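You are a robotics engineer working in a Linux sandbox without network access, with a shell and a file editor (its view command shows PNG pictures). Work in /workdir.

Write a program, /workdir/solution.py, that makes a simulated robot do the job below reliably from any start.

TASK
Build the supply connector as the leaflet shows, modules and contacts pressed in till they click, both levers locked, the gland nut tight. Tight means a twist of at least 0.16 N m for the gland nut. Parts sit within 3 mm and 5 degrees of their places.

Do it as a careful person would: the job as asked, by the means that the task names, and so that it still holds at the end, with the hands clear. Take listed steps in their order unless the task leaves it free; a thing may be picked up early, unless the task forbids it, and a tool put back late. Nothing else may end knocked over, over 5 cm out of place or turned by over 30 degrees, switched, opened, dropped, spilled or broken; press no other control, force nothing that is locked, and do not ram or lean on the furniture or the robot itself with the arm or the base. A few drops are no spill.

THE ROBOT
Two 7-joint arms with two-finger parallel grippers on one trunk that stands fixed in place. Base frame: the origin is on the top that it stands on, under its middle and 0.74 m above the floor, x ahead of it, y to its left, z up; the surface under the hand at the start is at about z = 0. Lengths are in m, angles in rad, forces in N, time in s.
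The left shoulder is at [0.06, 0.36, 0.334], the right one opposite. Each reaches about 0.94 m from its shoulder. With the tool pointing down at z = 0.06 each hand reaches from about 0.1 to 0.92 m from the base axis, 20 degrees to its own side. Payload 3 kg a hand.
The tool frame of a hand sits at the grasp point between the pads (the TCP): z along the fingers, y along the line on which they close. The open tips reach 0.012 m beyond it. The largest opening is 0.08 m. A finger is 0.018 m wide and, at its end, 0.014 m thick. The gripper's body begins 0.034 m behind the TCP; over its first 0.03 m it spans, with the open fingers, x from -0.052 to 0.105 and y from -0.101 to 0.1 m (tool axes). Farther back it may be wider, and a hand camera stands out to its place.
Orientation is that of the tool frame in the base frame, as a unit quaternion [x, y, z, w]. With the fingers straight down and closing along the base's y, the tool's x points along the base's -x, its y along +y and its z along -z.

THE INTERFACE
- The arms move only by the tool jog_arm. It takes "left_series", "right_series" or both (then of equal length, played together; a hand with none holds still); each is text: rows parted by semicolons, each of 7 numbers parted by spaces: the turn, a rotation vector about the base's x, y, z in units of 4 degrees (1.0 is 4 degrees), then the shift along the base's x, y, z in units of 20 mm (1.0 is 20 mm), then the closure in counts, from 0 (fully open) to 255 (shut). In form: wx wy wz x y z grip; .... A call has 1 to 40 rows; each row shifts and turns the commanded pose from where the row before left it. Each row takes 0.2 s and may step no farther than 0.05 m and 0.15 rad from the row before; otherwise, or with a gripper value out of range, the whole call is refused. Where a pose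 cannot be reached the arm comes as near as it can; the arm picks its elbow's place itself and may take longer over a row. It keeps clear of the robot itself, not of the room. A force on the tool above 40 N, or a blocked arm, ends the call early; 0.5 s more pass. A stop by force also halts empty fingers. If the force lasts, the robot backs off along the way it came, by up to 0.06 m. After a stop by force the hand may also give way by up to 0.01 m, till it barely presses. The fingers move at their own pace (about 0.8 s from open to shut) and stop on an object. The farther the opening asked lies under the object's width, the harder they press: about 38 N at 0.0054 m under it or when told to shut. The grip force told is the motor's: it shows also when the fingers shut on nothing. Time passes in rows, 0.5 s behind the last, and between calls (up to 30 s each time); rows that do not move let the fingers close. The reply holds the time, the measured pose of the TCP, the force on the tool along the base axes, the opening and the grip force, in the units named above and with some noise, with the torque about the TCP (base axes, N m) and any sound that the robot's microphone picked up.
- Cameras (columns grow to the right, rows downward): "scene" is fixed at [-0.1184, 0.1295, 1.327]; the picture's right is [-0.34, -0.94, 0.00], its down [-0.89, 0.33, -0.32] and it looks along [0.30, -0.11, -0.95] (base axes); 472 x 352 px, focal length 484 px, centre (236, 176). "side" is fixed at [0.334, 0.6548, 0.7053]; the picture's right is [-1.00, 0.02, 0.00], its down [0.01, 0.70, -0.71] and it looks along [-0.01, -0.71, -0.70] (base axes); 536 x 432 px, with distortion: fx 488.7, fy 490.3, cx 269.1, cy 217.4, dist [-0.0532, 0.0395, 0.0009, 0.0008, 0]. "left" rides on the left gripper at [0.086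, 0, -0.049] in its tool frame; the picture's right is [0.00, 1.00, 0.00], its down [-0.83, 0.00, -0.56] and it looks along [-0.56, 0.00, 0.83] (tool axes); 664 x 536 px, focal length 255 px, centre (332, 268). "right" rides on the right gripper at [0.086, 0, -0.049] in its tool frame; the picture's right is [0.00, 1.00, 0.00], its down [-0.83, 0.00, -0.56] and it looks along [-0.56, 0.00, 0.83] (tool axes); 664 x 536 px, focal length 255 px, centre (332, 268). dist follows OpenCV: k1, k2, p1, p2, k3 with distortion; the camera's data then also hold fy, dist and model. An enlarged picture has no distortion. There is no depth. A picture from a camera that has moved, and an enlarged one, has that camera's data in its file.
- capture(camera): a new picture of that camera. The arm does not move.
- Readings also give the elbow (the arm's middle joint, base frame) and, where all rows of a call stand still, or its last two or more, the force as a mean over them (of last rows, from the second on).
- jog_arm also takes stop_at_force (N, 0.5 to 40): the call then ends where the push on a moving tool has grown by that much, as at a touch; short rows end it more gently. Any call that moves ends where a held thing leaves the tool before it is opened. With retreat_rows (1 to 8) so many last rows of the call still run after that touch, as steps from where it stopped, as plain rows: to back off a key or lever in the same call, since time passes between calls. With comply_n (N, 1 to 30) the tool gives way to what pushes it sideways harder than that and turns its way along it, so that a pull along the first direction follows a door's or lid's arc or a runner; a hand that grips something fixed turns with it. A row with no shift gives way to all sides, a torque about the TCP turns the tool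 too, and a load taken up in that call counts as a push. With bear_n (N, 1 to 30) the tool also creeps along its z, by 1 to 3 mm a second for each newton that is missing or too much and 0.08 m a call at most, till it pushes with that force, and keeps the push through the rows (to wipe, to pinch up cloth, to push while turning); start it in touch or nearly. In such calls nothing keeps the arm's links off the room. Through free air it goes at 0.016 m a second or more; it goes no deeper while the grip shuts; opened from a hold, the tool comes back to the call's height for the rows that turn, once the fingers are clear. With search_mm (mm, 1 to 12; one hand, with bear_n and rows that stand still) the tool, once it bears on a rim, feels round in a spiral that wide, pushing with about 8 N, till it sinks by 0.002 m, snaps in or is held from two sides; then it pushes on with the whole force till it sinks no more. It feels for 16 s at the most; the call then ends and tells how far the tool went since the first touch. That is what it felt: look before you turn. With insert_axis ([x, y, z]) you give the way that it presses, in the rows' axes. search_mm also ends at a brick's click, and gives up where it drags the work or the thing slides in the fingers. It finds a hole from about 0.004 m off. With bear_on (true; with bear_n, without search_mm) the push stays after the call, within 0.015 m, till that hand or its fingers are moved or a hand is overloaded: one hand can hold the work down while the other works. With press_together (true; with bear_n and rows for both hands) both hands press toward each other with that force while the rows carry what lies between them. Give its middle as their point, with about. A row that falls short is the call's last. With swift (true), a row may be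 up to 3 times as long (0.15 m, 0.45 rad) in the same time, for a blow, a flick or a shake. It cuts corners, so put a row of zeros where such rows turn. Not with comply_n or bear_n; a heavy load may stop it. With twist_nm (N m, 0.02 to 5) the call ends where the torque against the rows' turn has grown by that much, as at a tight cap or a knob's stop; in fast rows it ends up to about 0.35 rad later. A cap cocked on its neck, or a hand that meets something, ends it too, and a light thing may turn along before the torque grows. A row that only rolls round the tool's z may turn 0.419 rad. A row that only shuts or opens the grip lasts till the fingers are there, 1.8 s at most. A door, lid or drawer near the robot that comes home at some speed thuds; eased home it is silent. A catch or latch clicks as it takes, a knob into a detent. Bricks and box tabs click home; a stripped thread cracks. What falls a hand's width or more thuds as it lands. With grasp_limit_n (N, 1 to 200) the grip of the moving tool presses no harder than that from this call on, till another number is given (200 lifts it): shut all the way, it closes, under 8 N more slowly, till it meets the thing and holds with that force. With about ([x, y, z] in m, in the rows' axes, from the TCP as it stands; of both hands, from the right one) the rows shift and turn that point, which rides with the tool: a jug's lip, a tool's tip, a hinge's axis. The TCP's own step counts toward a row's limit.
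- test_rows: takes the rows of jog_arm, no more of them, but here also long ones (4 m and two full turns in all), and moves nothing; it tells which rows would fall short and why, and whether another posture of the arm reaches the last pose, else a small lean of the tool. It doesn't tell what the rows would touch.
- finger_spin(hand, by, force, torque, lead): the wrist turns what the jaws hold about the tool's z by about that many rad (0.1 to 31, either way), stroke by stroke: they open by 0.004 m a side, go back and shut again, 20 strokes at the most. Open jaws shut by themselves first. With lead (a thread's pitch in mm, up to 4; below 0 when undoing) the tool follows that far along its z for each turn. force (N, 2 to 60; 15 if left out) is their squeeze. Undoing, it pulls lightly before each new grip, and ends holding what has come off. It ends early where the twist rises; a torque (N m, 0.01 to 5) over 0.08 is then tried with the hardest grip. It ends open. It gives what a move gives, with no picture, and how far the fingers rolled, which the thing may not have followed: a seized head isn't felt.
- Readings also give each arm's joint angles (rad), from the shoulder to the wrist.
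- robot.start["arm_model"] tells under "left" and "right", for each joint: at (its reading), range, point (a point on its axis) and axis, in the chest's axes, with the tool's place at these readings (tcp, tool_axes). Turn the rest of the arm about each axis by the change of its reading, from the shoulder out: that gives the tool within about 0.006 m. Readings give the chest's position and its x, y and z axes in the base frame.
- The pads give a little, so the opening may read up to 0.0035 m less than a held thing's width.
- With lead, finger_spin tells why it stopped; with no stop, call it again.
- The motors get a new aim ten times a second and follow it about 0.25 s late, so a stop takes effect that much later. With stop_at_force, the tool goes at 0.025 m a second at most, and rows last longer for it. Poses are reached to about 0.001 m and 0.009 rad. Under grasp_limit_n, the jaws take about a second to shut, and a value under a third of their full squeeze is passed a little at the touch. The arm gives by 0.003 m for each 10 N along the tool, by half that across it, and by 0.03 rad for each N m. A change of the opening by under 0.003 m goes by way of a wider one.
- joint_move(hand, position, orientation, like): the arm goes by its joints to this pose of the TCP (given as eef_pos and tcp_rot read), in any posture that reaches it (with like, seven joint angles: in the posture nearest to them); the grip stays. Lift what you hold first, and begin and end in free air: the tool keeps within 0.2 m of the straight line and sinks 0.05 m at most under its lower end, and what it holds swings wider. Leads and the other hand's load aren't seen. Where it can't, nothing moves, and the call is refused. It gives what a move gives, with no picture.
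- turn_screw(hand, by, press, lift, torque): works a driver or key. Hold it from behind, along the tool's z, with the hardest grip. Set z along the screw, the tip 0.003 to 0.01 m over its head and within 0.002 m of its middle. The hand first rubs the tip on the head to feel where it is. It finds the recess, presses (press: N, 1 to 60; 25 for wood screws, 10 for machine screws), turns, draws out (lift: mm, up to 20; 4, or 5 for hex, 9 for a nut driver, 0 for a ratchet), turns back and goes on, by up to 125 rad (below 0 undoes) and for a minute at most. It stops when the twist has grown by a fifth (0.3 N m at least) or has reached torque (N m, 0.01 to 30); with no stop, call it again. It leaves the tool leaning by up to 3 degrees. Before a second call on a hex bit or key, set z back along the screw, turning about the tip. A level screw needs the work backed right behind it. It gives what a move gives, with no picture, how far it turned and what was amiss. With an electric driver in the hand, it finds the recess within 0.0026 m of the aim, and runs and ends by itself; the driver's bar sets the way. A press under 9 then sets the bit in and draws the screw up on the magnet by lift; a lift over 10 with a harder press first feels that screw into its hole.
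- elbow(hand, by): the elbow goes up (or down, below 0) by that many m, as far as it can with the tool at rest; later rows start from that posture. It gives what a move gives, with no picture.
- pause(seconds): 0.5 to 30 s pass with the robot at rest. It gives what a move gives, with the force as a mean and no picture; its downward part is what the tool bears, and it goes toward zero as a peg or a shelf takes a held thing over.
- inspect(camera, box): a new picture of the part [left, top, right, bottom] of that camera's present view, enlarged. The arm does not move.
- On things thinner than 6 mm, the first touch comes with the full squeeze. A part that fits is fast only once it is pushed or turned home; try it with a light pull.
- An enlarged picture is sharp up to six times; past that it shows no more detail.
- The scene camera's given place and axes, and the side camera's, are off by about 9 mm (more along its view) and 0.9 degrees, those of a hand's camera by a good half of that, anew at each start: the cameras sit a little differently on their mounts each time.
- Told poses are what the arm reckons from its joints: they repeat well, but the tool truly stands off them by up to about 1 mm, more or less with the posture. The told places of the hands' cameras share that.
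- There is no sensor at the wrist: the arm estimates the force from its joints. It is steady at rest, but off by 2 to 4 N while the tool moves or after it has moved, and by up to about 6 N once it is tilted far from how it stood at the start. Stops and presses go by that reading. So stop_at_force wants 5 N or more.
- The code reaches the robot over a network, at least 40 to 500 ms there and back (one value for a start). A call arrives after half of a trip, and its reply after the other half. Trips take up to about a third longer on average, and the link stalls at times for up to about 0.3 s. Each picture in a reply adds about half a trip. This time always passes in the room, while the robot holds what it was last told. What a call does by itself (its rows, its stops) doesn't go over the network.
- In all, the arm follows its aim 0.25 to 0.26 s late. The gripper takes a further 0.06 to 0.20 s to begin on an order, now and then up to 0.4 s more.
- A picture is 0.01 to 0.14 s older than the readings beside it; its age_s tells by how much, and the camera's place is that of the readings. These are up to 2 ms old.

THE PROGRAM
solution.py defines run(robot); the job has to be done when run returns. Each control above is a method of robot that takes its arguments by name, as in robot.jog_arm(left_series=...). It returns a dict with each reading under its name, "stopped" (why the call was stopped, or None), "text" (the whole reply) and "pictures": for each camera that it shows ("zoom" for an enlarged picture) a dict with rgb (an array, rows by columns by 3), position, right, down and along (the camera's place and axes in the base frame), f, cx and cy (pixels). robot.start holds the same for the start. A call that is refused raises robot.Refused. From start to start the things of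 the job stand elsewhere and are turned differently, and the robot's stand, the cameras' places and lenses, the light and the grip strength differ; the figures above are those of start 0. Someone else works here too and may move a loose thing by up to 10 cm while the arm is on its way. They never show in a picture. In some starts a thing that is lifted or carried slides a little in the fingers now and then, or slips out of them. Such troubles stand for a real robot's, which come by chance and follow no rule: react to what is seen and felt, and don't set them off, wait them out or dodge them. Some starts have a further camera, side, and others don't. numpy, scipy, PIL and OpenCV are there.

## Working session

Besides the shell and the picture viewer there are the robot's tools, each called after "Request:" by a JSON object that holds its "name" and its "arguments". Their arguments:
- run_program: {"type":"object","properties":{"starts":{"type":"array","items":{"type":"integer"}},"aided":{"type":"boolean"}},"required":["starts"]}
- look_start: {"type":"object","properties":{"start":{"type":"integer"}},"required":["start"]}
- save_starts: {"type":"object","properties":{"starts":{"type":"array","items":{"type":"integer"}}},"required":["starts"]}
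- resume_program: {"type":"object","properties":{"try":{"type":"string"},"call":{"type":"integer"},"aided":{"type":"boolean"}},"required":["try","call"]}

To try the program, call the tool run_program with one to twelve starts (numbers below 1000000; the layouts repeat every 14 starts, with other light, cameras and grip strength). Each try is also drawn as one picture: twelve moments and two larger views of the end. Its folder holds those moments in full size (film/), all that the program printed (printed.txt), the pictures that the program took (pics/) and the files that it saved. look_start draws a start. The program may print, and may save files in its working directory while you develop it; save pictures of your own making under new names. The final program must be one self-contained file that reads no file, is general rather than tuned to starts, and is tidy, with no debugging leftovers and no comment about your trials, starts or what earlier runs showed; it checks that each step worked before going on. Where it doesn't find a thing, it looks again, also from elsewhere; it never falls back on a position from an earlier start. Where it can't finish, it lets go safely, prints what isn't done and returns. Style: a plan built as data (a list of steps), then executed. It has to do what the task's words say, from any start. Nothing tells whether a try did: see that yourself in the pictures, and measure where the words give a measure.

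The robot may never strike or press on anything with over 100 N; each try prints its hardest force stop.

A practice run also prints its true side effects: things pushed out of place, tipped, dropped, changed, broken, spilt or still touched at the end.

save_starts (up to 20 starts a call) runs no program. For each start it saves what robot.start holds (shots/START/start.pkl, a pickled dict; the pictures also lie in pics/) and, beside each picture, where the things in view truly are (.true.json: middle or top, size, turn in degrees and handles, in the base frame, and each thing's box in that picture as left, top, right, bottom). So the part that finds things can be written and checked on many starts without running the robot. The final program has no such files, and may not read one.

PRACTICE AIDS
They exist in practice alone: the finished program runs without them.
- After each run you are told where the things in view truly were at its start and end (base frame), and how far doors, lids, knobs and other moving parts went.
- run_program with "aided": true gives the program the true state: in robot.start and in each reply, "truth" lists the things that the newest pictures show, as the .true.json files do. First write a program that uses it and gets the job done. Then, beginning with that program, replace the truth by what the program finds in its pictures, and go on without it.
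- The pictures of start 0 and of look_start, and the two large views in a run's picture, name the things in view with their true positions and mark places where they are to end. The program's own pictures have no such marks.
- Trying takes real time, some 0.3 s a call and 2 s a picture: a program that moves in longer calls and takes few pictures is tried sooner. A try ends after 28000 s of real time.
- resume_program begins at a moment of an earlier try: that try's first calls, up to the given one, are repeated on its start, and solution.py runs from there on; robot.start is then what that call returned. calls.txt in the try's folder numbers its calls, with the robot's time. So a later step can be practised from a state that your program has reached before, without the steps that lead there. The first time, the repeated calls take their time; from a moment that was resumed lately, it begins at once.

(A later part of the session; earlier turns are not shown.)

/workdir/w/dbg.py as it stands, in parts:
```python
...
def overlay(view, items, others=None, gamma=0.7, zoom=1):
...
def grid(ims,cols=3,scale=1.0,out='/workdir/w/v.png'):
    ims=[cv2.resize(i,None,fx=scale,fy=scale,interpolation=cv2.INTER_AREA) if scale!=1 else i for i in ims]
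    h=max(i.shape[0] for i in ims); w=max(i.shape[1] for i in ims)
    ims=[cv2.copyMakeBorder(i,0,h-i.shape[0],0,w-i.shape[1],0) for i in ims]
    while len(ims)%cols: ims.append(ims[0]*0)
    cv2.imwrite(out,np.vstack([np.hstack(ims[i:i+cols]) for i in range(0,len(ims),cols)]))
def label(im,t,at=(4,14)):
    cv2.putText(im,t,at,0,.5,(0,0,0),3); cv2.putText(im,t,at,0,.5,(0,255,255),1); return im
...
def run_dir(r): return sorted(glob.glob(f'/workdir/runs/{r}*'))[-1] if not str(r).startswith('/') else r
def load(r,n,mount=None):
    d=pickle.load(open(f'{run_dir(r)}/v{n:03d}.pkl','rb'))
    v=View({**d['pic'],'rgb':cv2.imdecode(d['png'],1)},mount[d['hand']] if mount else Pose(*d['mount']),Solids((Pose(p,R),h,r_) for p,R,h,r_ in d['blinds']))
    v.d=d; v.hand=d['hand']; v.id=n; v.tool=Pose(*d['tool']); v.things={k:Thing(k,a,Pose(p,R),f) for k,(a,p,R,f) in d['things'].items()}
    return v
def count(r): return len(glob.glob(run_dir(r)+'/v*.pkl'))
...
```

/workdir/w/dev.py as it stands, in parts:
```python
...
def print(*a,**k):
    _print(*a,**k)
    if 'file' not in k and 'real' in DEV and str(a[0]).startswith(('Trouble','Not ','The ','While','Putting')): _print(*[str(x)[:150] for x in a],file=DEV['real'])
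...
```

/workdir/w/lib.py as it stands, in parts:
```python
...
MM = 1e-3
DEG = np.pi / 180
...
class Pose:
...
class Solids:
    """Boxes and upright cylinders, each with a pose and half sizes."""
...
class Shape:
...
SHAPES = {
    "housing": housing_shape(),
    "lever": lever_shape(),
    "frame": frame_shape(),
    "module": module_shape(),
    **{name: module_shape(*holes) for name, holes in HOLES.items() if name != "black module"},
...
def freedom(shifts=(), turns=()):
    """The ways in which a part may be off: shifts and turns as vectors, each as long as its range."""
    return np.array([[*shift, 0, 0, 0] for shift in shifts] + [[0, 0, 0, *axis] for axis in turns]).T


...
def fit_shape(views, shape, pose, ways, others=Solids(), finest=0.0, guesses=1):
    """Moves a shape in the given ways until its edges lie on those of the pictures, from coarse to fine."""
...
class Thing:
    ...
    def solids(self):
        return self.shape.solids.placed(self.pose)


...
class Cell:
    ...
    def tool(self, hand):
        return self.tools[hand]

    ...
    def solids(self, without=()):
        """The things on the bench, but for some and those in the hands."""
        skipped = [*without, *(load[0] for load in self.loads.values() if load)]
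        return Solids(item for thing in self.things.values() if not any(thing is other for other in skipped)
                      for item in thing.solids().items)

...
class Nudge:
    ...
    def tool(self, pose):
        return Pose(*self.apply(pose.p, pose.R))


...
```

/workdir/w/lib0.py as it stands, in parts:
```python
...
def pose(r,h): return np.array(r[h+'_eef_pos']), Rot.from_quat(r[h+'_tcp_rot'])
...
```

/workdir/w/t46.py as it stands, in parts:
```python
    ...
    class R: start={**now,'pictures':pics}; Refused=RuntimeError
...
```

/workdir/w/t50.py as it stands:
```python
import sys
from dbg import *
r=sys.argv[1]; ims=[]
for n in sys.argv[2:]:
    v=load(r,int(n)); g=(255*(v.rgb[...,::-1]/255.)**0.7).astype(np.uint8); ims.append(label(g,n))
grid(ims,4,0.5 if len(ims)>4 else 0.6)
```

```bash
cd /workdir/w; cat > t61.py <<'E'
from dbg import *
import sys
r=sys.argv[1]; ims=[]
for n in map(int,sys.argv[2:]):
    v=load(r,n); name,p,R=v.d['load']; th=v.things[name]; th.width=.0572; th.squash=min((v.d['opening']+1.2*MM)/th.width,1)
    others=sum((t.solids() for k,t in v.things.items() if k!=name),Solids())
    ims.append(label(overlay(v,[(th.shape,v.tool*Pose(p,R))],others),'%d %s'%(n,(p*1e3).round(1))))
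grid(ims,3,.85)
E
python t61.py 041_start82 116 117 121 125 127 129
```

```text
(no output)
```

View /workdir/w/v.png

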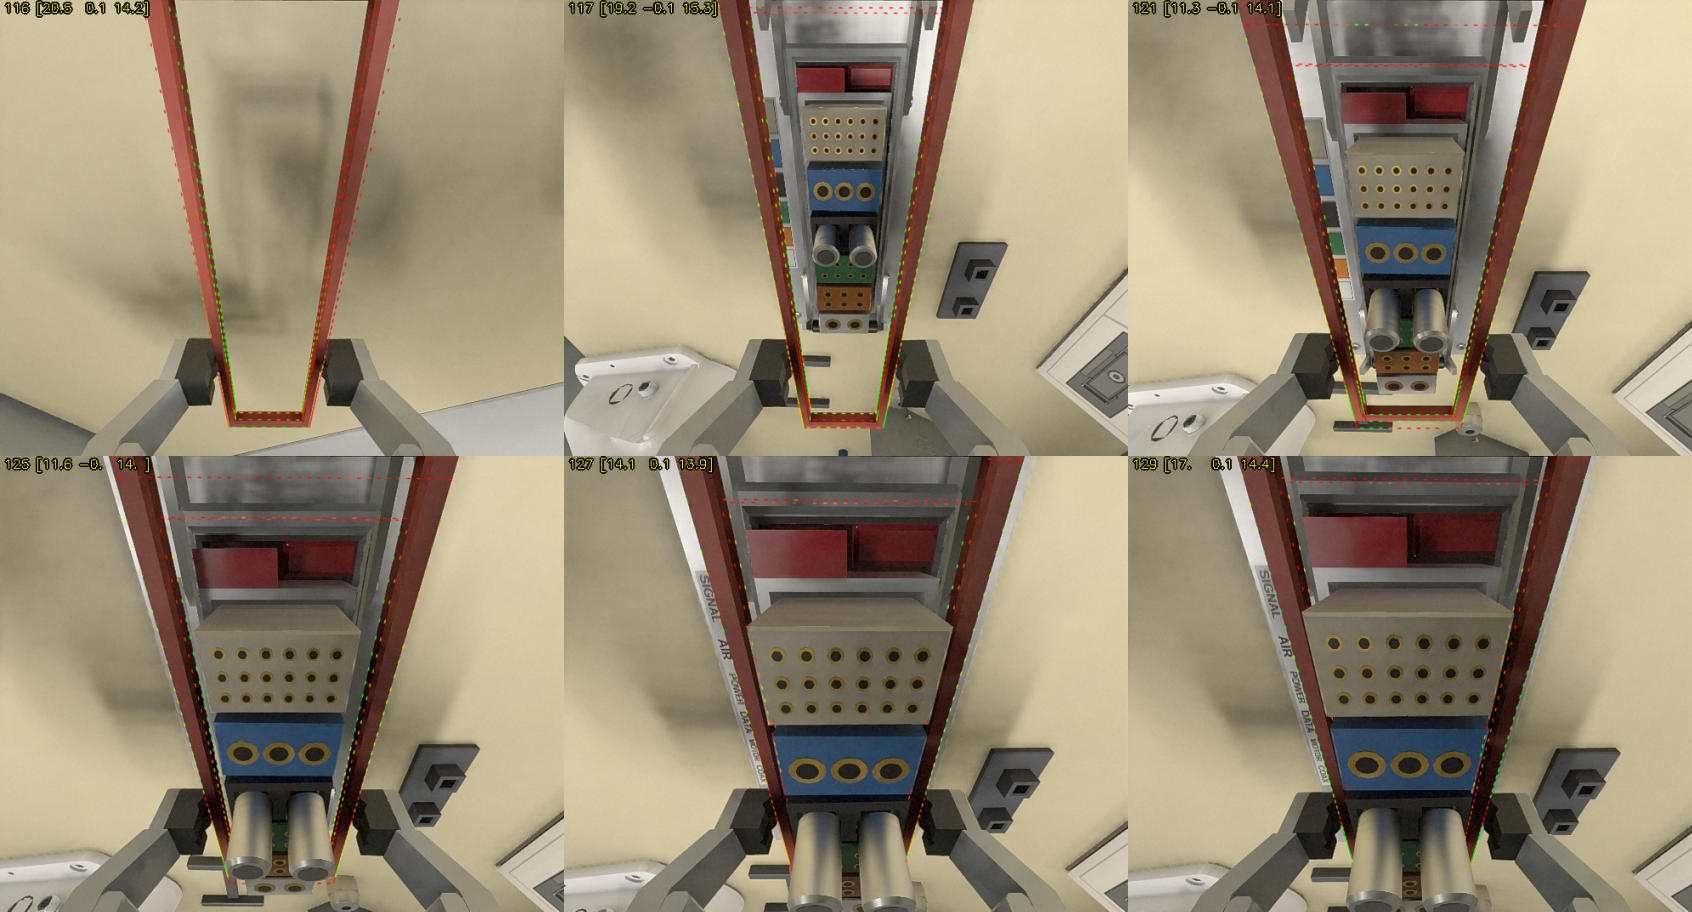

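```bash
cd /workdir/w; for r in 041_start71 041_start77 041_start80 041_start83 041_start76 040_start56; do echo == $r; sed -n '/STATE 14_0/,/STATE 15_0/p' ../runs/$r/calls.log | grep "pick gasket (\|held gasket\|gripped\|^in \|pressed\|seated\|Trouble" | cut -c1-110 | sed 's/held gasket moved//' | tr '\n' ';' | cut -c1-1800; echo; done; sed -n 45,80p ../src/c_parts.py
```

```text
== 041_start71
pick gasket ('right', '[ 0. 20. 13.] yaw -90.00 tilt 180.00', 73, np.float64(5.3), Nudge(skew=0.0, offset=0.0,;gripped 43.2 [ 0.4001 -0.0196  0.3841]; [0.1 0.5 1.1] [ 0.  -0.2 -0.2] 0.71 245; [-0.  -0.   0.3] [ 0.2  0.5 -0. ] 0.68 245; [-0.3  0.1 -1.5] [ 0.2 -0.1 -0. ] 0.66 279; [ 0.1 -0.   0. ] [-0.  -0.1  0. ] 0.62 277; [0. 0. 0.] [ 0.2 -0.   0. ] 0.64 246;in [-0.1 -0.1  2. ] [-0.6 -1.2 -0.2] lift 0.0;pressed -0.2 [ 0.2 -0.3  3. ] 0;pressed -1.2 [0.7 1.1 1.8] 0;seated gasket [ 257.22 -177.94   39.01] yaw 0.12 tilt 0.00 [1.1 1.4 2.2] 0.63 149 clicks 0;

== 041_start77
pick gasket ('left', '[ 0. 20. 13.] yaw -90.00 tilt 180.00', 73, np.float64(4.4), Nudge(skew=0.0, offset=0.0, ;gripped 38.2 [0.7279 0.3658 0.2847]; [-4.6  0.6  0.8] [0.1 0.1 0. ] 0.51 230;Trouble with the gasket on the housing: the gasket cannot be brought there as it is held;pick gasket ('left', '[  0. -20.  13.] yaw 90.00 tilt 180.00', 73, np.float64(4.4), Nudge(skew=0.0, offset=0.0;gripped 47.0 [ 0.0637 -0.1309  0.4227]; [ 6.1 -0.5 -1.3] [ 0.9 -1.3  0. ] 0.34 204;Trouble with the gasket on the housing: the gasket does not sit in the fingers as it should;pick gasket ('left', '[ 0. 20. 13.] yaw -90.00 tilt 180.00', 73, np.float64(5.2), Nudge(skew=0.0, offset=0.0, ;gripped 43.7 [-0.0901  0.1918  0.1644]; [ 3.  -0.   2.8] [-0.   0.2  0.1] 0.60 199; [ 0.9  0.1 -0.1] [ 0.8 -0.  -0. ] 0.59 210; [-4.3 -0.2 -1.4] [-1.1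 -0.2  0. ] 0.60 197; [ 0.1 -0.1 -0. ] [-0.3 -0.  -0. ] 0.62 197; [-0.1 -0.   0. ] [-0.1  0.   0. ] 0.63 196; [-0.  -0.2 -0.1] [-1.1 -0.  -0. ] 0.62 150;in [-0.3 -0.6  1.6] [-0.9 -0.1  1.4] lift 0.0;pressed -0.5 [ 0.3 -0.5  2.5] 0;pressed -1.2 [ 0.9 -0.5  1.4] 0;seated gasket [254.38 -78.9   35.8 ] yaw -0.09 tilt 0.00 [-0.4 -0.2 -0.9] 0.90 76 clicks 0;

== 041_start80
pick gasket ('left', '[  0. -20.  13.] yaw 90.00 tilt 180.00', 73, np.float64(4.2), Nudge(skew=0.0, offset=0.0;gripped 36.5 [-0.27   -0.0935  0.3205]; [2.5 0.1 1.5] [-0.7  0.5  0.2] 0.57 198; [-0.6  0.1  0.3] [ 0.3  0.2 -0. ] 0.54 204; [-0.6 -0.  -2.2] [ 0.2 -0.6  0. ] 0.53 218; [-2.3  0.   0.2] [0.4 0.3 0. ] 0.52 234; [0.5 0.  0.1] [-0.7 -0.1 -0.1] 0.48 173;in [-0.3 -0.9  2.2] [-3.8  0.8  1.2] lift 0.0;pressed -0.4 [0.4 0.9 1.1] 0;pressed -1.1 [-0.1  3.  -0.9] 0;seated gasket [255.5   19.45  35.5 ] yaw 0.15 tilt 0.00 [-0.2 -0.9 -0.7] 0.66 149 clicks 0;

== 041_start83
pick gasket ('right', '[ 0.  79.5 14. ] yaw -0.00 tilt 180.00', 21, np.float64(6.9), Nudge(skew=0.0, offset=0.;gripped 3.8 [ 0.313   0.3723 -0.1321]; [0.1 0.5 0.4] [-0.1  0.1 -0.3] 0.57 219; [ 0.2 -0.   0.4] [-0.2  0.4 -0.4] 0.54 225;pick gasket ('right', '[  0. -20.  14.] yaw 90.00 tilt 180.00', 73, np.float64(5.8), Nudge(skew=0.0, offset=0.;gripped 42.1 [-0.141   0.0692  0.649 ]; [-0.1  0.3  0.5] [ 0.2 -0.5 -0.2] 0.61 243; [ 0.   0.1 -0.2] [-0.   0.1 -0. ] 0.68 243; [-0.3  0.  -1. ] [ 0.3  0.5 -0. ] 0.71 266; [ 0. -0.  0.] [-0.1 -0.   0. ] 0.72 265; [-0.   0.1 -0. ] [ 0.3  0.1 -0. ] 0.72 230;in [-0.1 -0.3  1.2] [-1.3 -0.5  1.5] lift 0.0;pressed -0.5 [-1.2  0.7  0.8] 0;pressed 0.3 [-1.  -0.9  1.1] 0;seated gasket [254.79 -31.24  35.49] yaw -0.27 tilt 0.00 [-0.2 -0.5 -0.3] 0.90 75 clicks 0;

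== 041_start76
pick gasket ('right', '[ 0.   10.91 12.88] yaw 90.00 tilt 165.00', 73, np.float64(5.3), Nudge(skew=0.0, offset;gripped 50.8 [ 0.4641 -0.3095  0.4138]; [1.9 1.6 3.1] [ 0.3 -8.8 -0.3] 0.29 257;Trouble with the gasket on the housing: the gasket does not sit in the fingers as it should;pick gasket ('right', '[  0.   -10.91  12.88] yaw -90.00 tilt 165.00', 73, np.float64(5.3), Nudge(skew=0.0, of;gripped 44.3 [-0.3517 -0.3182  0.5313]; [-0.6  0.2  1.9] [ 0.2 -0.5  0.2] 0.58 200; [-0.1  0.   0. ] [-0.1  0.  -0.1] 0.65 211; [ 0.6 -0.  -0.9] [0.  0.3 0. ] 0.59 205; [-0.1 -0.   0.1] [-0.1 -0.1  0. ] 0.70 194; [-0.  -0.   0.1] [0.2 0.  0. ] 0.68 157;Trouble with the gasket on the housing: the right hand was stopped: out of reach;Trouble with the gasket on the housing: the gasket cannot be gripped where it seems to lie;Trouble with the gasket on the housing: the gasket cannot be gripped where it seems to lie;Trouble with the gasket on the housing: the gasket cannot be gripped where it seems to lie;Trouble with the gasket on the housing: the gasket cannot be gripped where it seems to lie;Trouble with the gasket on the housing: the gasket cannot be gripped where it seems to lie;

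== 040_start56
pick gasket ('left', '[ 0. 20. 13.] yaw -90.00 tilt 180.00', 73, np.float64(4.4), Nudge(skew=0.0, offset=0.0, ;gripped 43.5 [ 0.2153 -0.2705 -0.084 ]; [ 1.3 -0.2  1.1] [ 0.2 -0.2 -0. ] 0.63 230; [ 4. -0.  0.] [0.2 0.  0. ] 0.62 206; [-3.6  0.  -1.4] [-0.3 -0.2 -0. ] 0.66 215; [-1.4  0.   0.1] [-0.   0.2  0. ] 0.59 259; [ 0.7 -0.  -0.1] [-0.  -0.1  0. ] 0.68 254; [ 0.7  0.  -0. ] [-0.1  0.  -0. ] 0.62 184; [ 0.  -0.1  0.4] [-0.4  0.2 -0. ] 0.66 112;in [ 0.  -0.1  2.2] [0.1 1.8 1.1] lift 0.0;seated gasket [253.77  20.    36.  ] yaw -0.10 tilt 0.00 [-0.2 -0.3 -0.3] 0.72 112 clicks 0;pressed -0.7 [ 0.6 -0.7  1.4] 0;pressed -0.6 [0.3 1.6 2. ] 0;seated gasket [253.88  19.74  35.92] yaw -0.10 tilt 0.00 [-0.3 -0.7 -0.2] 0.91 76 clicks 0;

    def __post_init__(self):
        corners = self.edges.reshape(-1, 3)
        self.middle = (corners.min(0) + corners.max(0)) / 2
        self.radius = np.linalg.norm(corners - self.middle, axis=1).max()
        points = np.concatenate([np.linspace(a, b, int(np.linalg.norm(b - a) / 0.015) + 2) for a, b in self.edges])
        self.skin = points[np.unique(np.round(points / (8 * MM)), axis=0, return_index=True)[1]]

    def narrowed(self, share):
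        scale = np.array([share, 1, 1])
        solids = Solids((Pose(pose.p * scale), half * scale, False) for pose, half, _ in self.solids.items)
        return Shape(solids, self.edges * scale)

    def lines(self, eye):
        """The edges and the outlines of the round walls as seen from a point, in the part's own axes."""
        lines = [self.edges]
        for radius, *heights in self.barrels:
            spread = np.arccos(min(1, radius * MM / max(np.hypot(*eye[:2]), MM)))
            for angle in np.arctan2(eye[1], eye[0]) + np.array([-spread, spread]):
                lines.append(np.array([[[radius * np.cos(angle), radius * np.sin(angle), z] for z in heights]]) * MM)
        return np.concatenate(lines)


MODULES = ("beige module", "blue module", "black module", "green module", "orange module", "white module")
POCKET_PITCH = 20.6 * MM
HOLE_OFFSET = 7.5 * MM


# Columns, rows and radius (mm) of the holes in each module's top.
HOLES = dict(zip(MODULES, ((6, 3, 0.9), (3, 1, 2.5), (2, 1, 5.0), (4, 2, 1.15), (3, 2, 1.55), (2, 1, 3.05))))


def hole_centres(columns, rows):
    return [(26.6 * ((column + 0.5) / columns - 0.5), 14.6 * ((row + 0.5) / rows - 0.5))
            for column, row in product(range(columns), range(rows))]
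```

```bash
cd /workdir/w; cat > t62.py <<'E'
from dbg import *
import sys
def scaled(sh,scale):
    scale=np.array(scale)
    return Shape(Solids((Pose(pose.p * scale), half * scale, False) for pose, half, _ in sh.solids.items), sh.edges*scale)
for r in ('041_start71','041_start77','041_start80','041_start82','041_start83','041_start76','040_start56','036_start54'):
    prior=None
    for n in range(60,count(r)+1):
        try: dd=pickle.load(open(f'{run_dir(r)}/v{n:03d}.pkl','rb'))
        except Exception: continue
        if 'look_in_hand' not in dd['caller'] or dd['load'][0]!='gasket' or dd['opening']<.02: continue
        v=load(r,n); name,p,R=v.d['load']
        if 'take' in dd['caller']: prior=Pose(p,R)
        if dd['tool'][0][2]<.08 and 'take' not in dd['caller']: continue
        others=sum((t.solids() for k,t in v.things.items() if k!=name),Solids())
        s=min((v.d['opening']+1.2*MM)/.0572,1); res=[]
        for ky in np.arange(.96,1.2,.015):
          for kz in (1,):
            sh=scaled(SHAPES['gasket'],[s,ky,kz])
            f=fit_shape([v],sh,v.tool*prior,freedom([v.tool.R[:,1]*MM,v.tool.R[:,2]*2.5*MM],[v.tool.R[:,1]*1.5*DEG,v.tool.R[:,2]*1*DEG,v.tool.R[:,0]*2*DEG]),others,guesses=1)
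            res.append((f.share,ky,kz,f.amount))
        b=max(res); print(r[-2:],n,'take' in dd['caller'],'s %.3f'%s,'best %.2f ky %.3f'%b[:2],' '.join('%2d'%(x[0]*100) for x in res),flush=True)
E
python t62.py
```

```text
71 111 True s 0.726 best 0.65 ky 1.155 51 50 52 60 53 57 58 55 60 54 64 64 64 65 64 64
71 112 False s 0.726 best 0.67 ky 1.155 54 53 52 58 56 58 58 57 59 58 64 65 65 66 66 65
71 114 False s 1.000 best 0.66 ky 1.110 51 52 55 55 61 52 52 53 55 61 66 65 63 59 62 64
71 116 False s 1.000 best 0.67 ky 1.110 55 54 57 57 62 51 53 53 55 61 66 66 63 59 62 63
77 115 True s 0.689 best 0.60 ky 1.065 48 58 56 56 57 56 59 59 59 58 56 55 52 56 57 58
77 121 True s 0.467 best 0.46 ky 1.035 43 44 46 44 44 46 45 45 45 45 44 43 45 45 45 45
77 127 True s 0.689 best 0.60 ky 1.080 51 58 57 58 59 59 59 59 59 58 58 58 54 56 57 59
77 128 False s 0.689 best 0.63 ky 1.005 55 60 61 63 62 62 60 61 61 60 61 61 59 60 60 61
77 130 False s 1.000 best 0.61 ky 0.990 52 58 61 60 59 58 54 52 55 58 60 59 58 57 54 51
77 132 False s 1.000 best 0.63 ky 0.990 53 61 63 61 60 59 55 55 57 60 62 61 59 58 55 53
77 134 False s 1.000 best 0.63 ky 0.990 55 62 63 62 61 59 55 57 57 60 62 61 59 58 55 53
80 116 True s 0.659 best 0.58 ky 1.095 47 47 51 54 55 53 55 55 56 57 56 54 54 55 56 57
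80 117 False s 0.659 best 0.55 ky 1.095 44 44 49 53 50 51 52 53 54 54 54 53 49 50 51 52
80 119 False s 1.000 best 0.54 ky 1.005 49 47 48 53 53 52 49 51 51 52 52 53 53 51 49 46
80 121 False s 1.000 best 0.55 ky 1.125 46 50 48 54 54 53 50 52 53 53 53 54 53 52 49 48
82 116 True s 0.736 best 0.69 ky 1.050 56 54 54 66 67 67 68 68 66 64 61 65 67 67 67 67
82 117 False s 0.736 best 0.61 ky 1.065 50 50 51 59 59 59 59 61 60 58 56 57 59 60 60 60
82 119 False s 1.000 best 0.56 ky 1.095 47 46 50 54 53 51 51 54 55 56 55 53 52 52 50 52
82 121 False s 1.000 best 0.60 ky 1.080 48 49 53 57 55 53 54 56 59 59 58 57 55 54 54 54
82 123 False s 1.000 best 0.59 ky 1.080 48 49 52 58 55 52 54 56 59 58 58 56 54 54 54 55
82 137 True s 1.000 best 0.32 ky 0.990 30 31 31 27 25 29 26 23 25 20 23 19 24 22 22 19
82 146 True s 0.462 best 0.24 ky 1.185 18 18 19 15 19 21 18 21 18 22 23 22 20 21 17 23
82 155 True s 0.537 best 0.38 ky 1.170 24 26 25 16 23 22 23 25 29 25 25 33 26 34 38 38
82 156 False s 0.540 best 0.21 ky 1.095  7  7  6  7  7  7 15 18 19 21 18 18 20 16 14 15
82 158 False s 0.540 best 0.20 ky 1.050 17 18 18 17 18 19 19 17  5  6  6  8  6  6  6  5
82 160 False s 0.540 best 0.11 ky 1.080  9  9  7  8  9  9  9  9 10  8  9  9  7  9  9  9
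82 162 False s 0.540 best 0.11 ky 1.050  9  8  9 10  8 10 11 11 10  9 10 10  9  9  9 10
82 164 False s 0.540 best 0.13 ky 1.035  7  8  9 12 11 12 10 10 10 10  9  9 10 10  7  7
82 174 True s 1.000 best 0.24 ky 1.020 20 18 20 23 23 22 22 22 21 22 23 21 20 22 19 18
83 109 True s 0.757 best 0.60 ky 1.050 47 47 54 52 57 59 59 58 57 56 53 56 55 56 58 57
83 110 False s 0.757 best 0.66 ky 1.185 53 53 58 56 63 64 65 64 65 63 61 63 64 64 65 66
83 112 False s 1.000 best 0.64 ky 1.095 56 54 57 54 63 62 58 59 63 64 63 64 62 60 58 58
83 114 False s 1.000 best 0.64 ky 1.095 57 53 59 55 63 62 59 59 62 63 63 63 62 60 58 57
76 113 True s 0.650 best 0.22 ky 1.185 10 13 10 17 17 16 15 20 17 16 18 22 20 15 22 22
76 119 True s 0.752 best 0.54 ky 0.990 38 34 53 44 36 35 44 47 32 35 39 42 27 28 41 41
76 120 False s 0.752 best 0.60 ky 0.990 39 36 59 41 38 42 48 35 35 34 38 32 38 27 37 41
76 122 False s 0.990 best 0.57 ky 1.005 48 40 51 56 40 33 44 42 38 36 40 38 32 30 31 30
76 124 False s 1.000 best 0.63 ky 1.005 42 36 54 63 42 41 49 44 35 39 34 35 34 36 30 28
56 124 True s 0.736 best 0.64 ky 1.155 51 51 53 52 56 61 63 62 62 60 60 60 63 64 62 60
56 125 False s 0.736 best 0.63 ky 1.170 51 51 52 51 56 62 62 63 58 57 62 61 63 63 63 62
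56 127 False s 1.000 best 0.64 ky 1.095 56 53 57 57 60 58 59 61 63 64 62 60 59 56 58 58
56 129 False s 1.000 best 0.64 ky 1.095 52 52 50 56 59 57 58 60 63 64 62 60 58 58 59 58
56 131 False s 1.000 best 0.64 ky 1.095 56 52 51 56 58 58 58 61 63 63 61 59 58 61 60 58
```

```bash
cd /workdir/w; sed -n '/STATE 14_1/,/STATE 14_3/p' ../runs/041_start82/calls.log | grep -v "  view" | sed 's/head pan.*\]//; s/q \[.*//' | cut -c1-170 | head -60; python t50.py 041_start82 135 136 137 138
```

```text
STATE 14_1 call 414
===== the gasket on the housing 1 step 14 cpu 115
pick gasket ('left', '[  0.   -10.91  12.88] yaw -90.00 tilt 165.00', 73, np.float64(4.7), Nudge(skew=0.0, offset=0.0, leeway=0.0))
415 t=672.0 joint_move right {} p [ 544.9 -253.5  514.3] F [-0.2, 1.9, 0.2] open 34.4 g 0.1 
416 t=673.9 joint_move right {} p [ 534.7 -360.   847.1] F [1.7, 1.6, 1.7] open 34.4 g 0.1 
417 t=676.0 jog_arm left {'left_series': 1, 'grasp_limit_n': 200} p [535.3 360.3 847.3] F [-1.5, -0.3, 2.6] open 73.3 g 0.1  
418 t=678.0 joint_move left {} p [619.9 193.4 651.5] F [-1.5, 1.3, 3.0] open 73.3 g 0.1 
419 t=680.1 joint_move left {} p [587.3  35.8 442.7] F [-0.8, 1.1, 2.3] open 73.3 g 0.1 
420 t=682.2 joint_move left {} p [453.5 -71.3 252. ] F [0.2, 0.1, 1.3] open 73.3 g 0.2 
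421 t=684.2 joint_move left {} p [ 256.1 -101.4  110.2] F [0.8, -0.3, 1.0] open 73.3 g 0.0 
422 t=684.2 inspect left {'box': [159, 90, 507, 372]} p [ 256.1 -101.4  110.2] F [0.8, -0.3, 1.0] open 73.3 g 0.0  
loose gasket [255.84 -78.27  43.3 ] yaw -0.09 tilt 4.62 moved [0.9 3.1 1. ] 0.47 196
423 t=686.3 jog_arm left {'left_series': 5} p [257.  -95.2  94.6] F [1.0, -0.6, 2.0] open 73.3 g 0.1  
424 t=689.0 jog_arm left {'left_series': 10, 'stop_at_force': 8} p [256.1 -88.   57.1] F [0.4, 1.4, -0.3] open 73.3 g 0.1  
425 t=691.8 jog_arm left {'left_series': 1, 'grasp_limit_n': 2} p [256.1 -88.   57. ] F [0.1, 1.7, -0.5] open 57.1 g 3.8  
gripped 57.1 [-0.0153  0.1442  0.016 ]
426 t=694.0 jog_arm left {'left_series': 5} p [255.8 -87.6 112.4] F [0.3, 0.4, 0.7] open 56.9 g 3.5  
427 t=694.0 inspect left {'box': [52, 45, 616, 500]} p [255.8 -87.6 112.4] F [0.3, 0.4, 0.7] open 56.9 g 3.5  
held gasket moved [-4.  -0.1  6.2] [ 0.3  3.8 -0.4] 0.73 170
428 t=696.2 joint_move left {} p [257.9 -76.  125.7] F [0.6, -0.6, -0.7] open 46.6 g 0.1 
429 t=697.7 pause right {'seconds': 0.8} p [ 534.9 -359.9  846.7] F [0.0, 2.7, 2.4] open 34.4 g 0.1  

Trouble with the gasket on the housing: the left arm was stopped: stopped (left hand): the held thing left the tool; the commanded pose is now the measured one
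430 t=699.4 jog_arm left {'left_series': 5} p [257.4 -75.3 174.4] F [0.3, 0.9, 0.8] open 0.0 g 9.0  
While clearing the left hand: the gasket slipped out of the fingers
431 t=700.7 jog_arm left {'left_series': 3} p [258.2 -76.1 190.5] F [-0.4, 1.3, 0.2] open 0.0 g 9.5  
STATE 14_2 call 431
===== the gasket on the housing 2 step 14 cpu 116
432 t=702.7 joint_move left {} p [427.5 -52.  314.5] F [-1.9, -0.8, 0.7] open 0.0 g 9.4 
433 t=704.7 joint_move left {} p [552.1  43.1 480.2] F [-1.3, 0.5, 0.4] open 0.0 g 9.3 
434 t=706.7 joint_move left {} p [594.9 190.6 667.5] F [-1.0, 0.4, 0.5] open 0.0 g 9.4 
435 t=708.7 joint_move left {} p [534.9 360.5 846.8] F [-1.8, -1.0, 0.8] open 0.0 g 9.4 
436 t=711.3 joint_move right {} p [491.2 -63.2 545.8] F [-0.7, 1.4, 2.1] open 34.4 g 0.1 
437 t=713.6 joint_move right {} p [254.5   3.6 271.4] F [0.8, -1.8, 0.5] open 34.4 g 0.0 
438 t=713.6 inspect right {'box': [180, 9, 583, 334]} p [254.5   3.6 271.4] F [0.8, -1.8, 0.5] open 34.4 g 0.0  
439 t=716.6 joint_move right {} p [304.8  -5.6 268. ] F [0.2, -1.9, 1.0] open 34.4 g 0.1 
440 t=716.6 inspect right {'box': [164, 8, 545, 316]} p [304.8  -5.6 268. ] F [0.2, -1.9, 1.0] open 34.4 g 0.1  
441 t=718.7 joint_move right {} p [ 363.4 -105.   243.7] F [-0.9, -0.9, 1.4] open 34.4 g 0.1 
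442 t=718.7 inspect right {'box': [138, 19, 585, 379]} p [ 363.4 -105.   243.7] F [-0.9, -0.9, 1.4] open 34.4 g 0.1  
443 t=721.7 joint_move right {} p [ 354.8 -135.5  237.6] F [-2.1, 1.1, 0.8] open 34.4 g 0.0 
444 t=721.7 inspect right {'box': [73, 18, 482, 348]} p [ 354.8 -135.5  237.6] F [-2.1, 1.1, 0.8] open 34.4 g 0.0  
  cand gasket [254.88 -71.74  48.  ] yaw 0.04 tilt 0.00 0.94
445 t=728.8 joint_move right {} p [239.5  -4.7 296.5] F [0.4, -2.0, 0.0] open 34.4 g 0.1 
446 t=728.8 inspect right {'box': [186, 77, 445, 286]} p [239.5  -4.7 296.5] F [0.4, -2.0, 0.0] open 34.4 g 0.1  
447 t=731.2 joint_move right {} p [287.  -10.4 296.6] F [-0.8, -2.3, 0.3] open 34.4 g 0.0 
448 t=731.2 inspect right {'box': [157, 21, 499, 298]} p [287.  -10.4 296.6] F [-0.8, -2.3, 0.3] open 34.4 g 0.0  
449 t=734.1 joint_move right {} p [ 398.5 -150.7  246.6] F [-1.8, -1.3, 1.7] open 34.4 g 0.1 
450 t=734.1 inspect right {'box': [166, 42, 495, 307]} p [ 398.5 -150.7  246.6] F [-1.8, -1.3, 1.7] open 34.4 g 0.1  
    examined 3 level [254.62 -72.66  51.72] yaw -0.31 tilt 180.00 0.50 askew [255.46 -72.85  46.78] yaw 0.34 tilt 8.29 0.62 459
FOUND gasket [255.46 -72.85  46.78] yaw 0.34 tilt 8.29 0.62 True
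pick gasket ('left', '[  0.   -10.91  12.88] yaw -90.00 tilt 165.00', 73, np.float64(5.8), Nudge(skew=0.0, offset=0.0, leeway=0.0))
451 t=739.5 joint_move right {} p [ 572.9 -233.6  501.4] F [-0.9, 2.3, -0.6] open 34.4 g 0.1 
452 t=741.7 joint_move right {} p [ 535.6 -358.9  846.5] F [1.1, 3.2, 2.3] open 34.4 g 0.1 
453 t=743.4 jog_arm left {'left_series': 1, 'grasp_limit_n': 200} p [535.  360.2 847. ] F [-2.1, 0.1, 1.2] open 73.6 g 0.1  
454 t=745.5 joint_move left {} p [571.6 158.3 706.8] F [-1.9, -0.3, 3.2] open 73.6 g 0.1 
455 t=747.5 joint_move left {} p [558.5  95.4 355.9] F [-2.1, -0.2, 2.6] open 73.6 g 0.1 
456 t=749.4 joint_move left {} p [452.7   2.8 296.9] F [-0.2, 0.3, 1.9] open 73.6 g 0.1 
457 t=751.1 joint_move left {} p [254.9 -38.6 108.6] F [0.5, 0.2, 1.4] open 73.6 g 0.0 
458 t=751.1 inspect left {'box': [161, 93, 507, 373]} p [254.9 -38.6 108.6] F [0.5, 0.2, 1.4] open 73.6 g 0.0  
loose gasket [256.16 -68.12  46.02] yaw -179.40 tilt 8.29 moved [ 0.7  4.7 -0.8] 0.76 187
```

View /workdir/w/v.png

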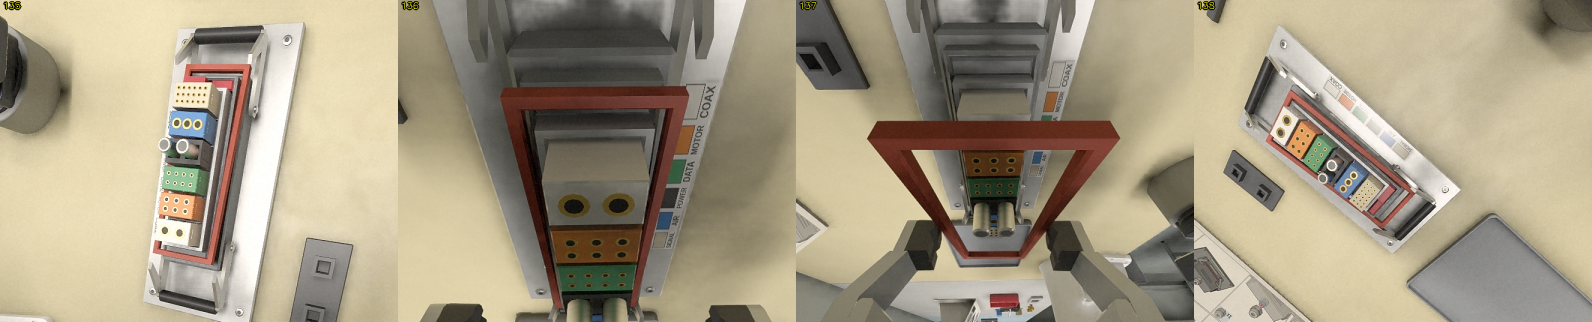

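```bash
cd /workdir/w; sed -n '/STATE 14_1/,/STATE 14_2/p' ../runs/041_start76/calls.log | grep -v "  view" | sed 's/head pan, tilt: \[[^]]*\]//' | cut -c1-420 | sed -n 12,52p
```

```text
364 t=647.5 joint_move right {} p [  -7.2 -612.3  483.2] F [0.5, 2.2, 0.4] open 0.0 g 0.1 q [-2.143, -1.342, -0.209, 2.889, -2.351, -0.449, 0.99] drift 0.05 
365 t=648.7 joint_move right {} p [ -29.4 -587.2  496. ] F [1.0, 3.5, 0.5] open 0.0 g 0.1 q [-2.269, -1.464, -0.175, 2.896, -2.435, -0.438, 1.157] drift 0.06 
366 t=650.7 joint_move right {} p [-120.1 -657.8  491.3] F [0.3, 3.4, 0.7] open 0.0 g 0.1 q [-1.901, -1.033, -0.592, 2.791, -2.075, -0.201, 0.394] drift 0.04 
367 t=652.6 joint_move right {} p [-237.1 -705.6  343.2] F [-0.3, 3.2, 1.0] open 0.0 g 0.0 q [-1.545, -0.606, -1.018, 2.681, -1.733, 0.033, -0.358] drift 0.02 
368 t=654.8 joint_move right {} p [-176.  -686.2  225.2] F [-0.5, 0.5, 0.0] open 0.0 g 0.0 q [-1.288, -0.604, -1.04, 2.782, -0.935, 0.613, -0.047] drift 0.01 
369 t=656.8 joint_move right {} p [  33.8 -577.8  178.7] F [-1.6, -1.6, 1.3] open 0.0 g 0.0 q [-1.047, -0.599, -1.047, 2.889, -0.099, 1.201, 0.225] drift 0.02 
370 t=656.8 inspect right {'box': [88, 11, 553, 387]} p [  33.8 -577.8  178.7] F [-1.6, -1.6, 1.3] open 0.0 g 0.0  
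371 t=663.1 joint_move right {} p [-107.8 -438.4  148.3] F [-0.7, -2.1, 1.0] open 0.0 g 0.1 q [-1.684, -0.278, -0.773, 2.883, -0.48, 1.33, -0.471] drift 0.01 
372 t=664.6 joint_move right {} p [-108.1 -405.6  188.5] F [-0.8, -1.7, 1.5] open 0.0 g 0.0 q [-1.803, -0.611, -0.925, 2.882, -0.532, 1.559, -0.436] drift 0.01 
373 t=666.3 joint_move right {} p [ -61.7 -601.1  326.5] F [-1.4, -1.4, -0.9] open 0.0 g 0.1 q [-1.471, -0.911, -0.457, 2.754, -0.38, 1.422, -0.759] drift 0.00 
374 t=668.2 joint_move right {} p [ 139.2 -618.4  517.9] F [0.1, 1.1, -0.3] open 0.0 g 0.0 q [-1.112, -1.208, 0.003, 2.627, -0.258, 1.292, -1.049] drift 0.04 
375 t=670.2 joint_move right {} p [ 283.6 -535.9  338.6] F [0.1, 0.5, 0.8] open 0.0 g 0.0 q [-0.457, -0.866, -0.033, 2.796, -0.316, 1.274, -0.269] drift 0.01 
376 t=672.3 joint_move right {} p [ 265.7 -387.4  192.9] F [1.0, 1.0, 0.5] open 0.0 g 0.0 q [0.206, -0.513, -0.056, 2.957, -0.377, 1.267, 0.518] drift 0.03 
377 t=672.3 inspect right {'box': [146, 20, 572, 364]} p [ 265.7 -387.4  192.9] F [1.0, 1.0, 0.5] open 0.0 g 0.0  
378 t=674.6 joint_move right {} p [ 293.  -459.8  197.2] F [-0.7, 1.5, -0.8] open 0.0 g 0.0 q [0.12, -0.365, -0.387, 2.782, -0.347, 1.281, 0.031] drift 0.03 
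379 t=674.6 inspect right {'box': [135, 12, 541, 340]} p [ 293.  -459.8  197.2] F [-0.7, 1.5, -0.8] open 0.0 g 0.0  
380 t=677.0 joint_move right {} p [ 253.1 -544.2  210.7] F [1.3, 1.3, 0.0] open 0.0 g 0.0 q [-0.093, -0.468, -0.66, 2.754, -0.295, 1.276, -0.557] drift 0.02 
381 t=677.0 inspect right {'box': [97, 11, 516, 349]} p [ 253.1 -544.2  210.7] F [1.3, 1.3, 0.0] open 0.0 g 0.0  
  cand gasket [ 165.67 -482.21   10.  ] yaw -6.49 tilt 0.00 1.15
FOUND gasket [ 165.67 -482.21   10.  ] yaw -6.49 tilt 0.00 1.15 False
pick gasket ('right', '[  0.   -10.91  12.88] yaw -90.00 tilt 165.00', 73, np.float64(5.3), Nudge(skew=0.0, offset=0.0, leeway=0.0))
382 t=681.0 jog_arm right {'right_series': 1, 'grasp_limit_n': 200} p [ 253.3 -544.1  210.6] F [1.0, 1.1, -0.3] open 73.1 g 0.1  
383 t=683.5 joint_move right {} p [ 273.4 -671.7  155.9] F [0.9, -0.2, 0.8] open 73.1 g 0.1 q [-0.241, -0.148, -0.555, 2.782, -1.297, 0.785, -0.215] drift 0.05 
384 t=685.1 joint_move right {} p [ 267.4 -681.7  146.3] F [-0.1, 1.8, -0.2] open 73.1 g 0.0 q [-0.613, -0.115, -0.52, 2.791, -1.829, 0.218, -0.407] drift 0.01 
385 t=687.1 joint_move right {} p [ 162.7 -507.2   76. ] F [0.9, -1.1, 0.1] open 73.1 g 0.0 q [-0.744, 0.279, -0.557, 2.763, -2.557, -0.454, -0.18] drift 0.03 
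386 t=687.1 inspect right {'box': [172, 104, 502, 370]} p [ 162.7 -507.2   76. ] F [0.9, -1.1, 0.1] open 73.1 g 0.0  
loose gasket [ 165.69 -482.55    9.99] yaw -6.52 tilt 0.00 moved [ 0.  -0.3 -0. ] 0.73 263
387 t=689.3 jog_arm right {'right_series': 5} p [ 163.3 -503.4   60.2] F [-0.3, -1.1, 0.8] open 73.1 g 0.0  
388 t=692.1 jog_arm right {'right_series': 10, 'stop_at_force': 8} p [ 164.2 -493.6   23.2] F [0.1, -0.8, 0.5] open 73.1 g 0.0  
389 t=694.7 jog_arm right {'right_series': 1, 'grasp_limit_n': 2} p [ 164.1 -493.7   23.4] F [-0.2, -0.7, 0.6] open 44.3 g 1.0  
gripped 44.3 [-0.3517 -0.3182  0.5313]
390 t=696.4 jog_arm right {'right_series': 5} p [ 163.4 -493.7   77.9] F [0.2, -0.6, -1.2] open 41.8 g 1.3  
391 t=696.4 inspect right {'box': [130, 120, 554, 462]} p [ 163.4 -493.7   77.9] F [0.2, -0.6, -1.2] open 41.8 g 1.3  
held gasket moved [-0.6  0.2  1.9] [ 0.2 -0.5  0.2] 0.58 200
392 t=699.0 joint_move right {} p [ 298.1 -522.3  142.1] F [-1.3, 0.0, 0.6] open 41.8 g 1.1 q [-0.438, 0.021, -0.41, 2.639, -2.686, -0.424, 0.387] drift 0.08 
393 t=701.5 joint_move right {} p [ 255.8 -191.6  133.5] F [0.0, -2.1, 0.6] open 41.8 g 1.3 q [0.166, -0.031, 0.141, 2.793, -2.443, -0.386, 1.222] drift 0.07 
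394 t=701.5 inspect right {'box': [139, 128, 540, 452]} p [ 255.8 -191.6  133.5] F [0.0, -2.1, 0.6] open 41.8 g 1.3  
held gasket moved [-0.1  0.   0. ] [-0.1  0.  -0.1] 0.65 211
395 t=701.5 inspect right {'box': [138, 0, 541, 325]} p [ 255.6 -191.2  133.2] F [0.0, -2.1, 0.6] open 41.8 g 1.3  
host housing [ 255.64 -179.11   -0.12] yaw 0.09 tilt 0.00 moved [ 0.3  0.2 -0.1] 0.62 319
396 t=704.4 jog_arm right {'right_series': 6} p [ 255.5 -191.7  103.7] F [-0.3, -0.9, -0.5] open 55.4 g 10.5  
```

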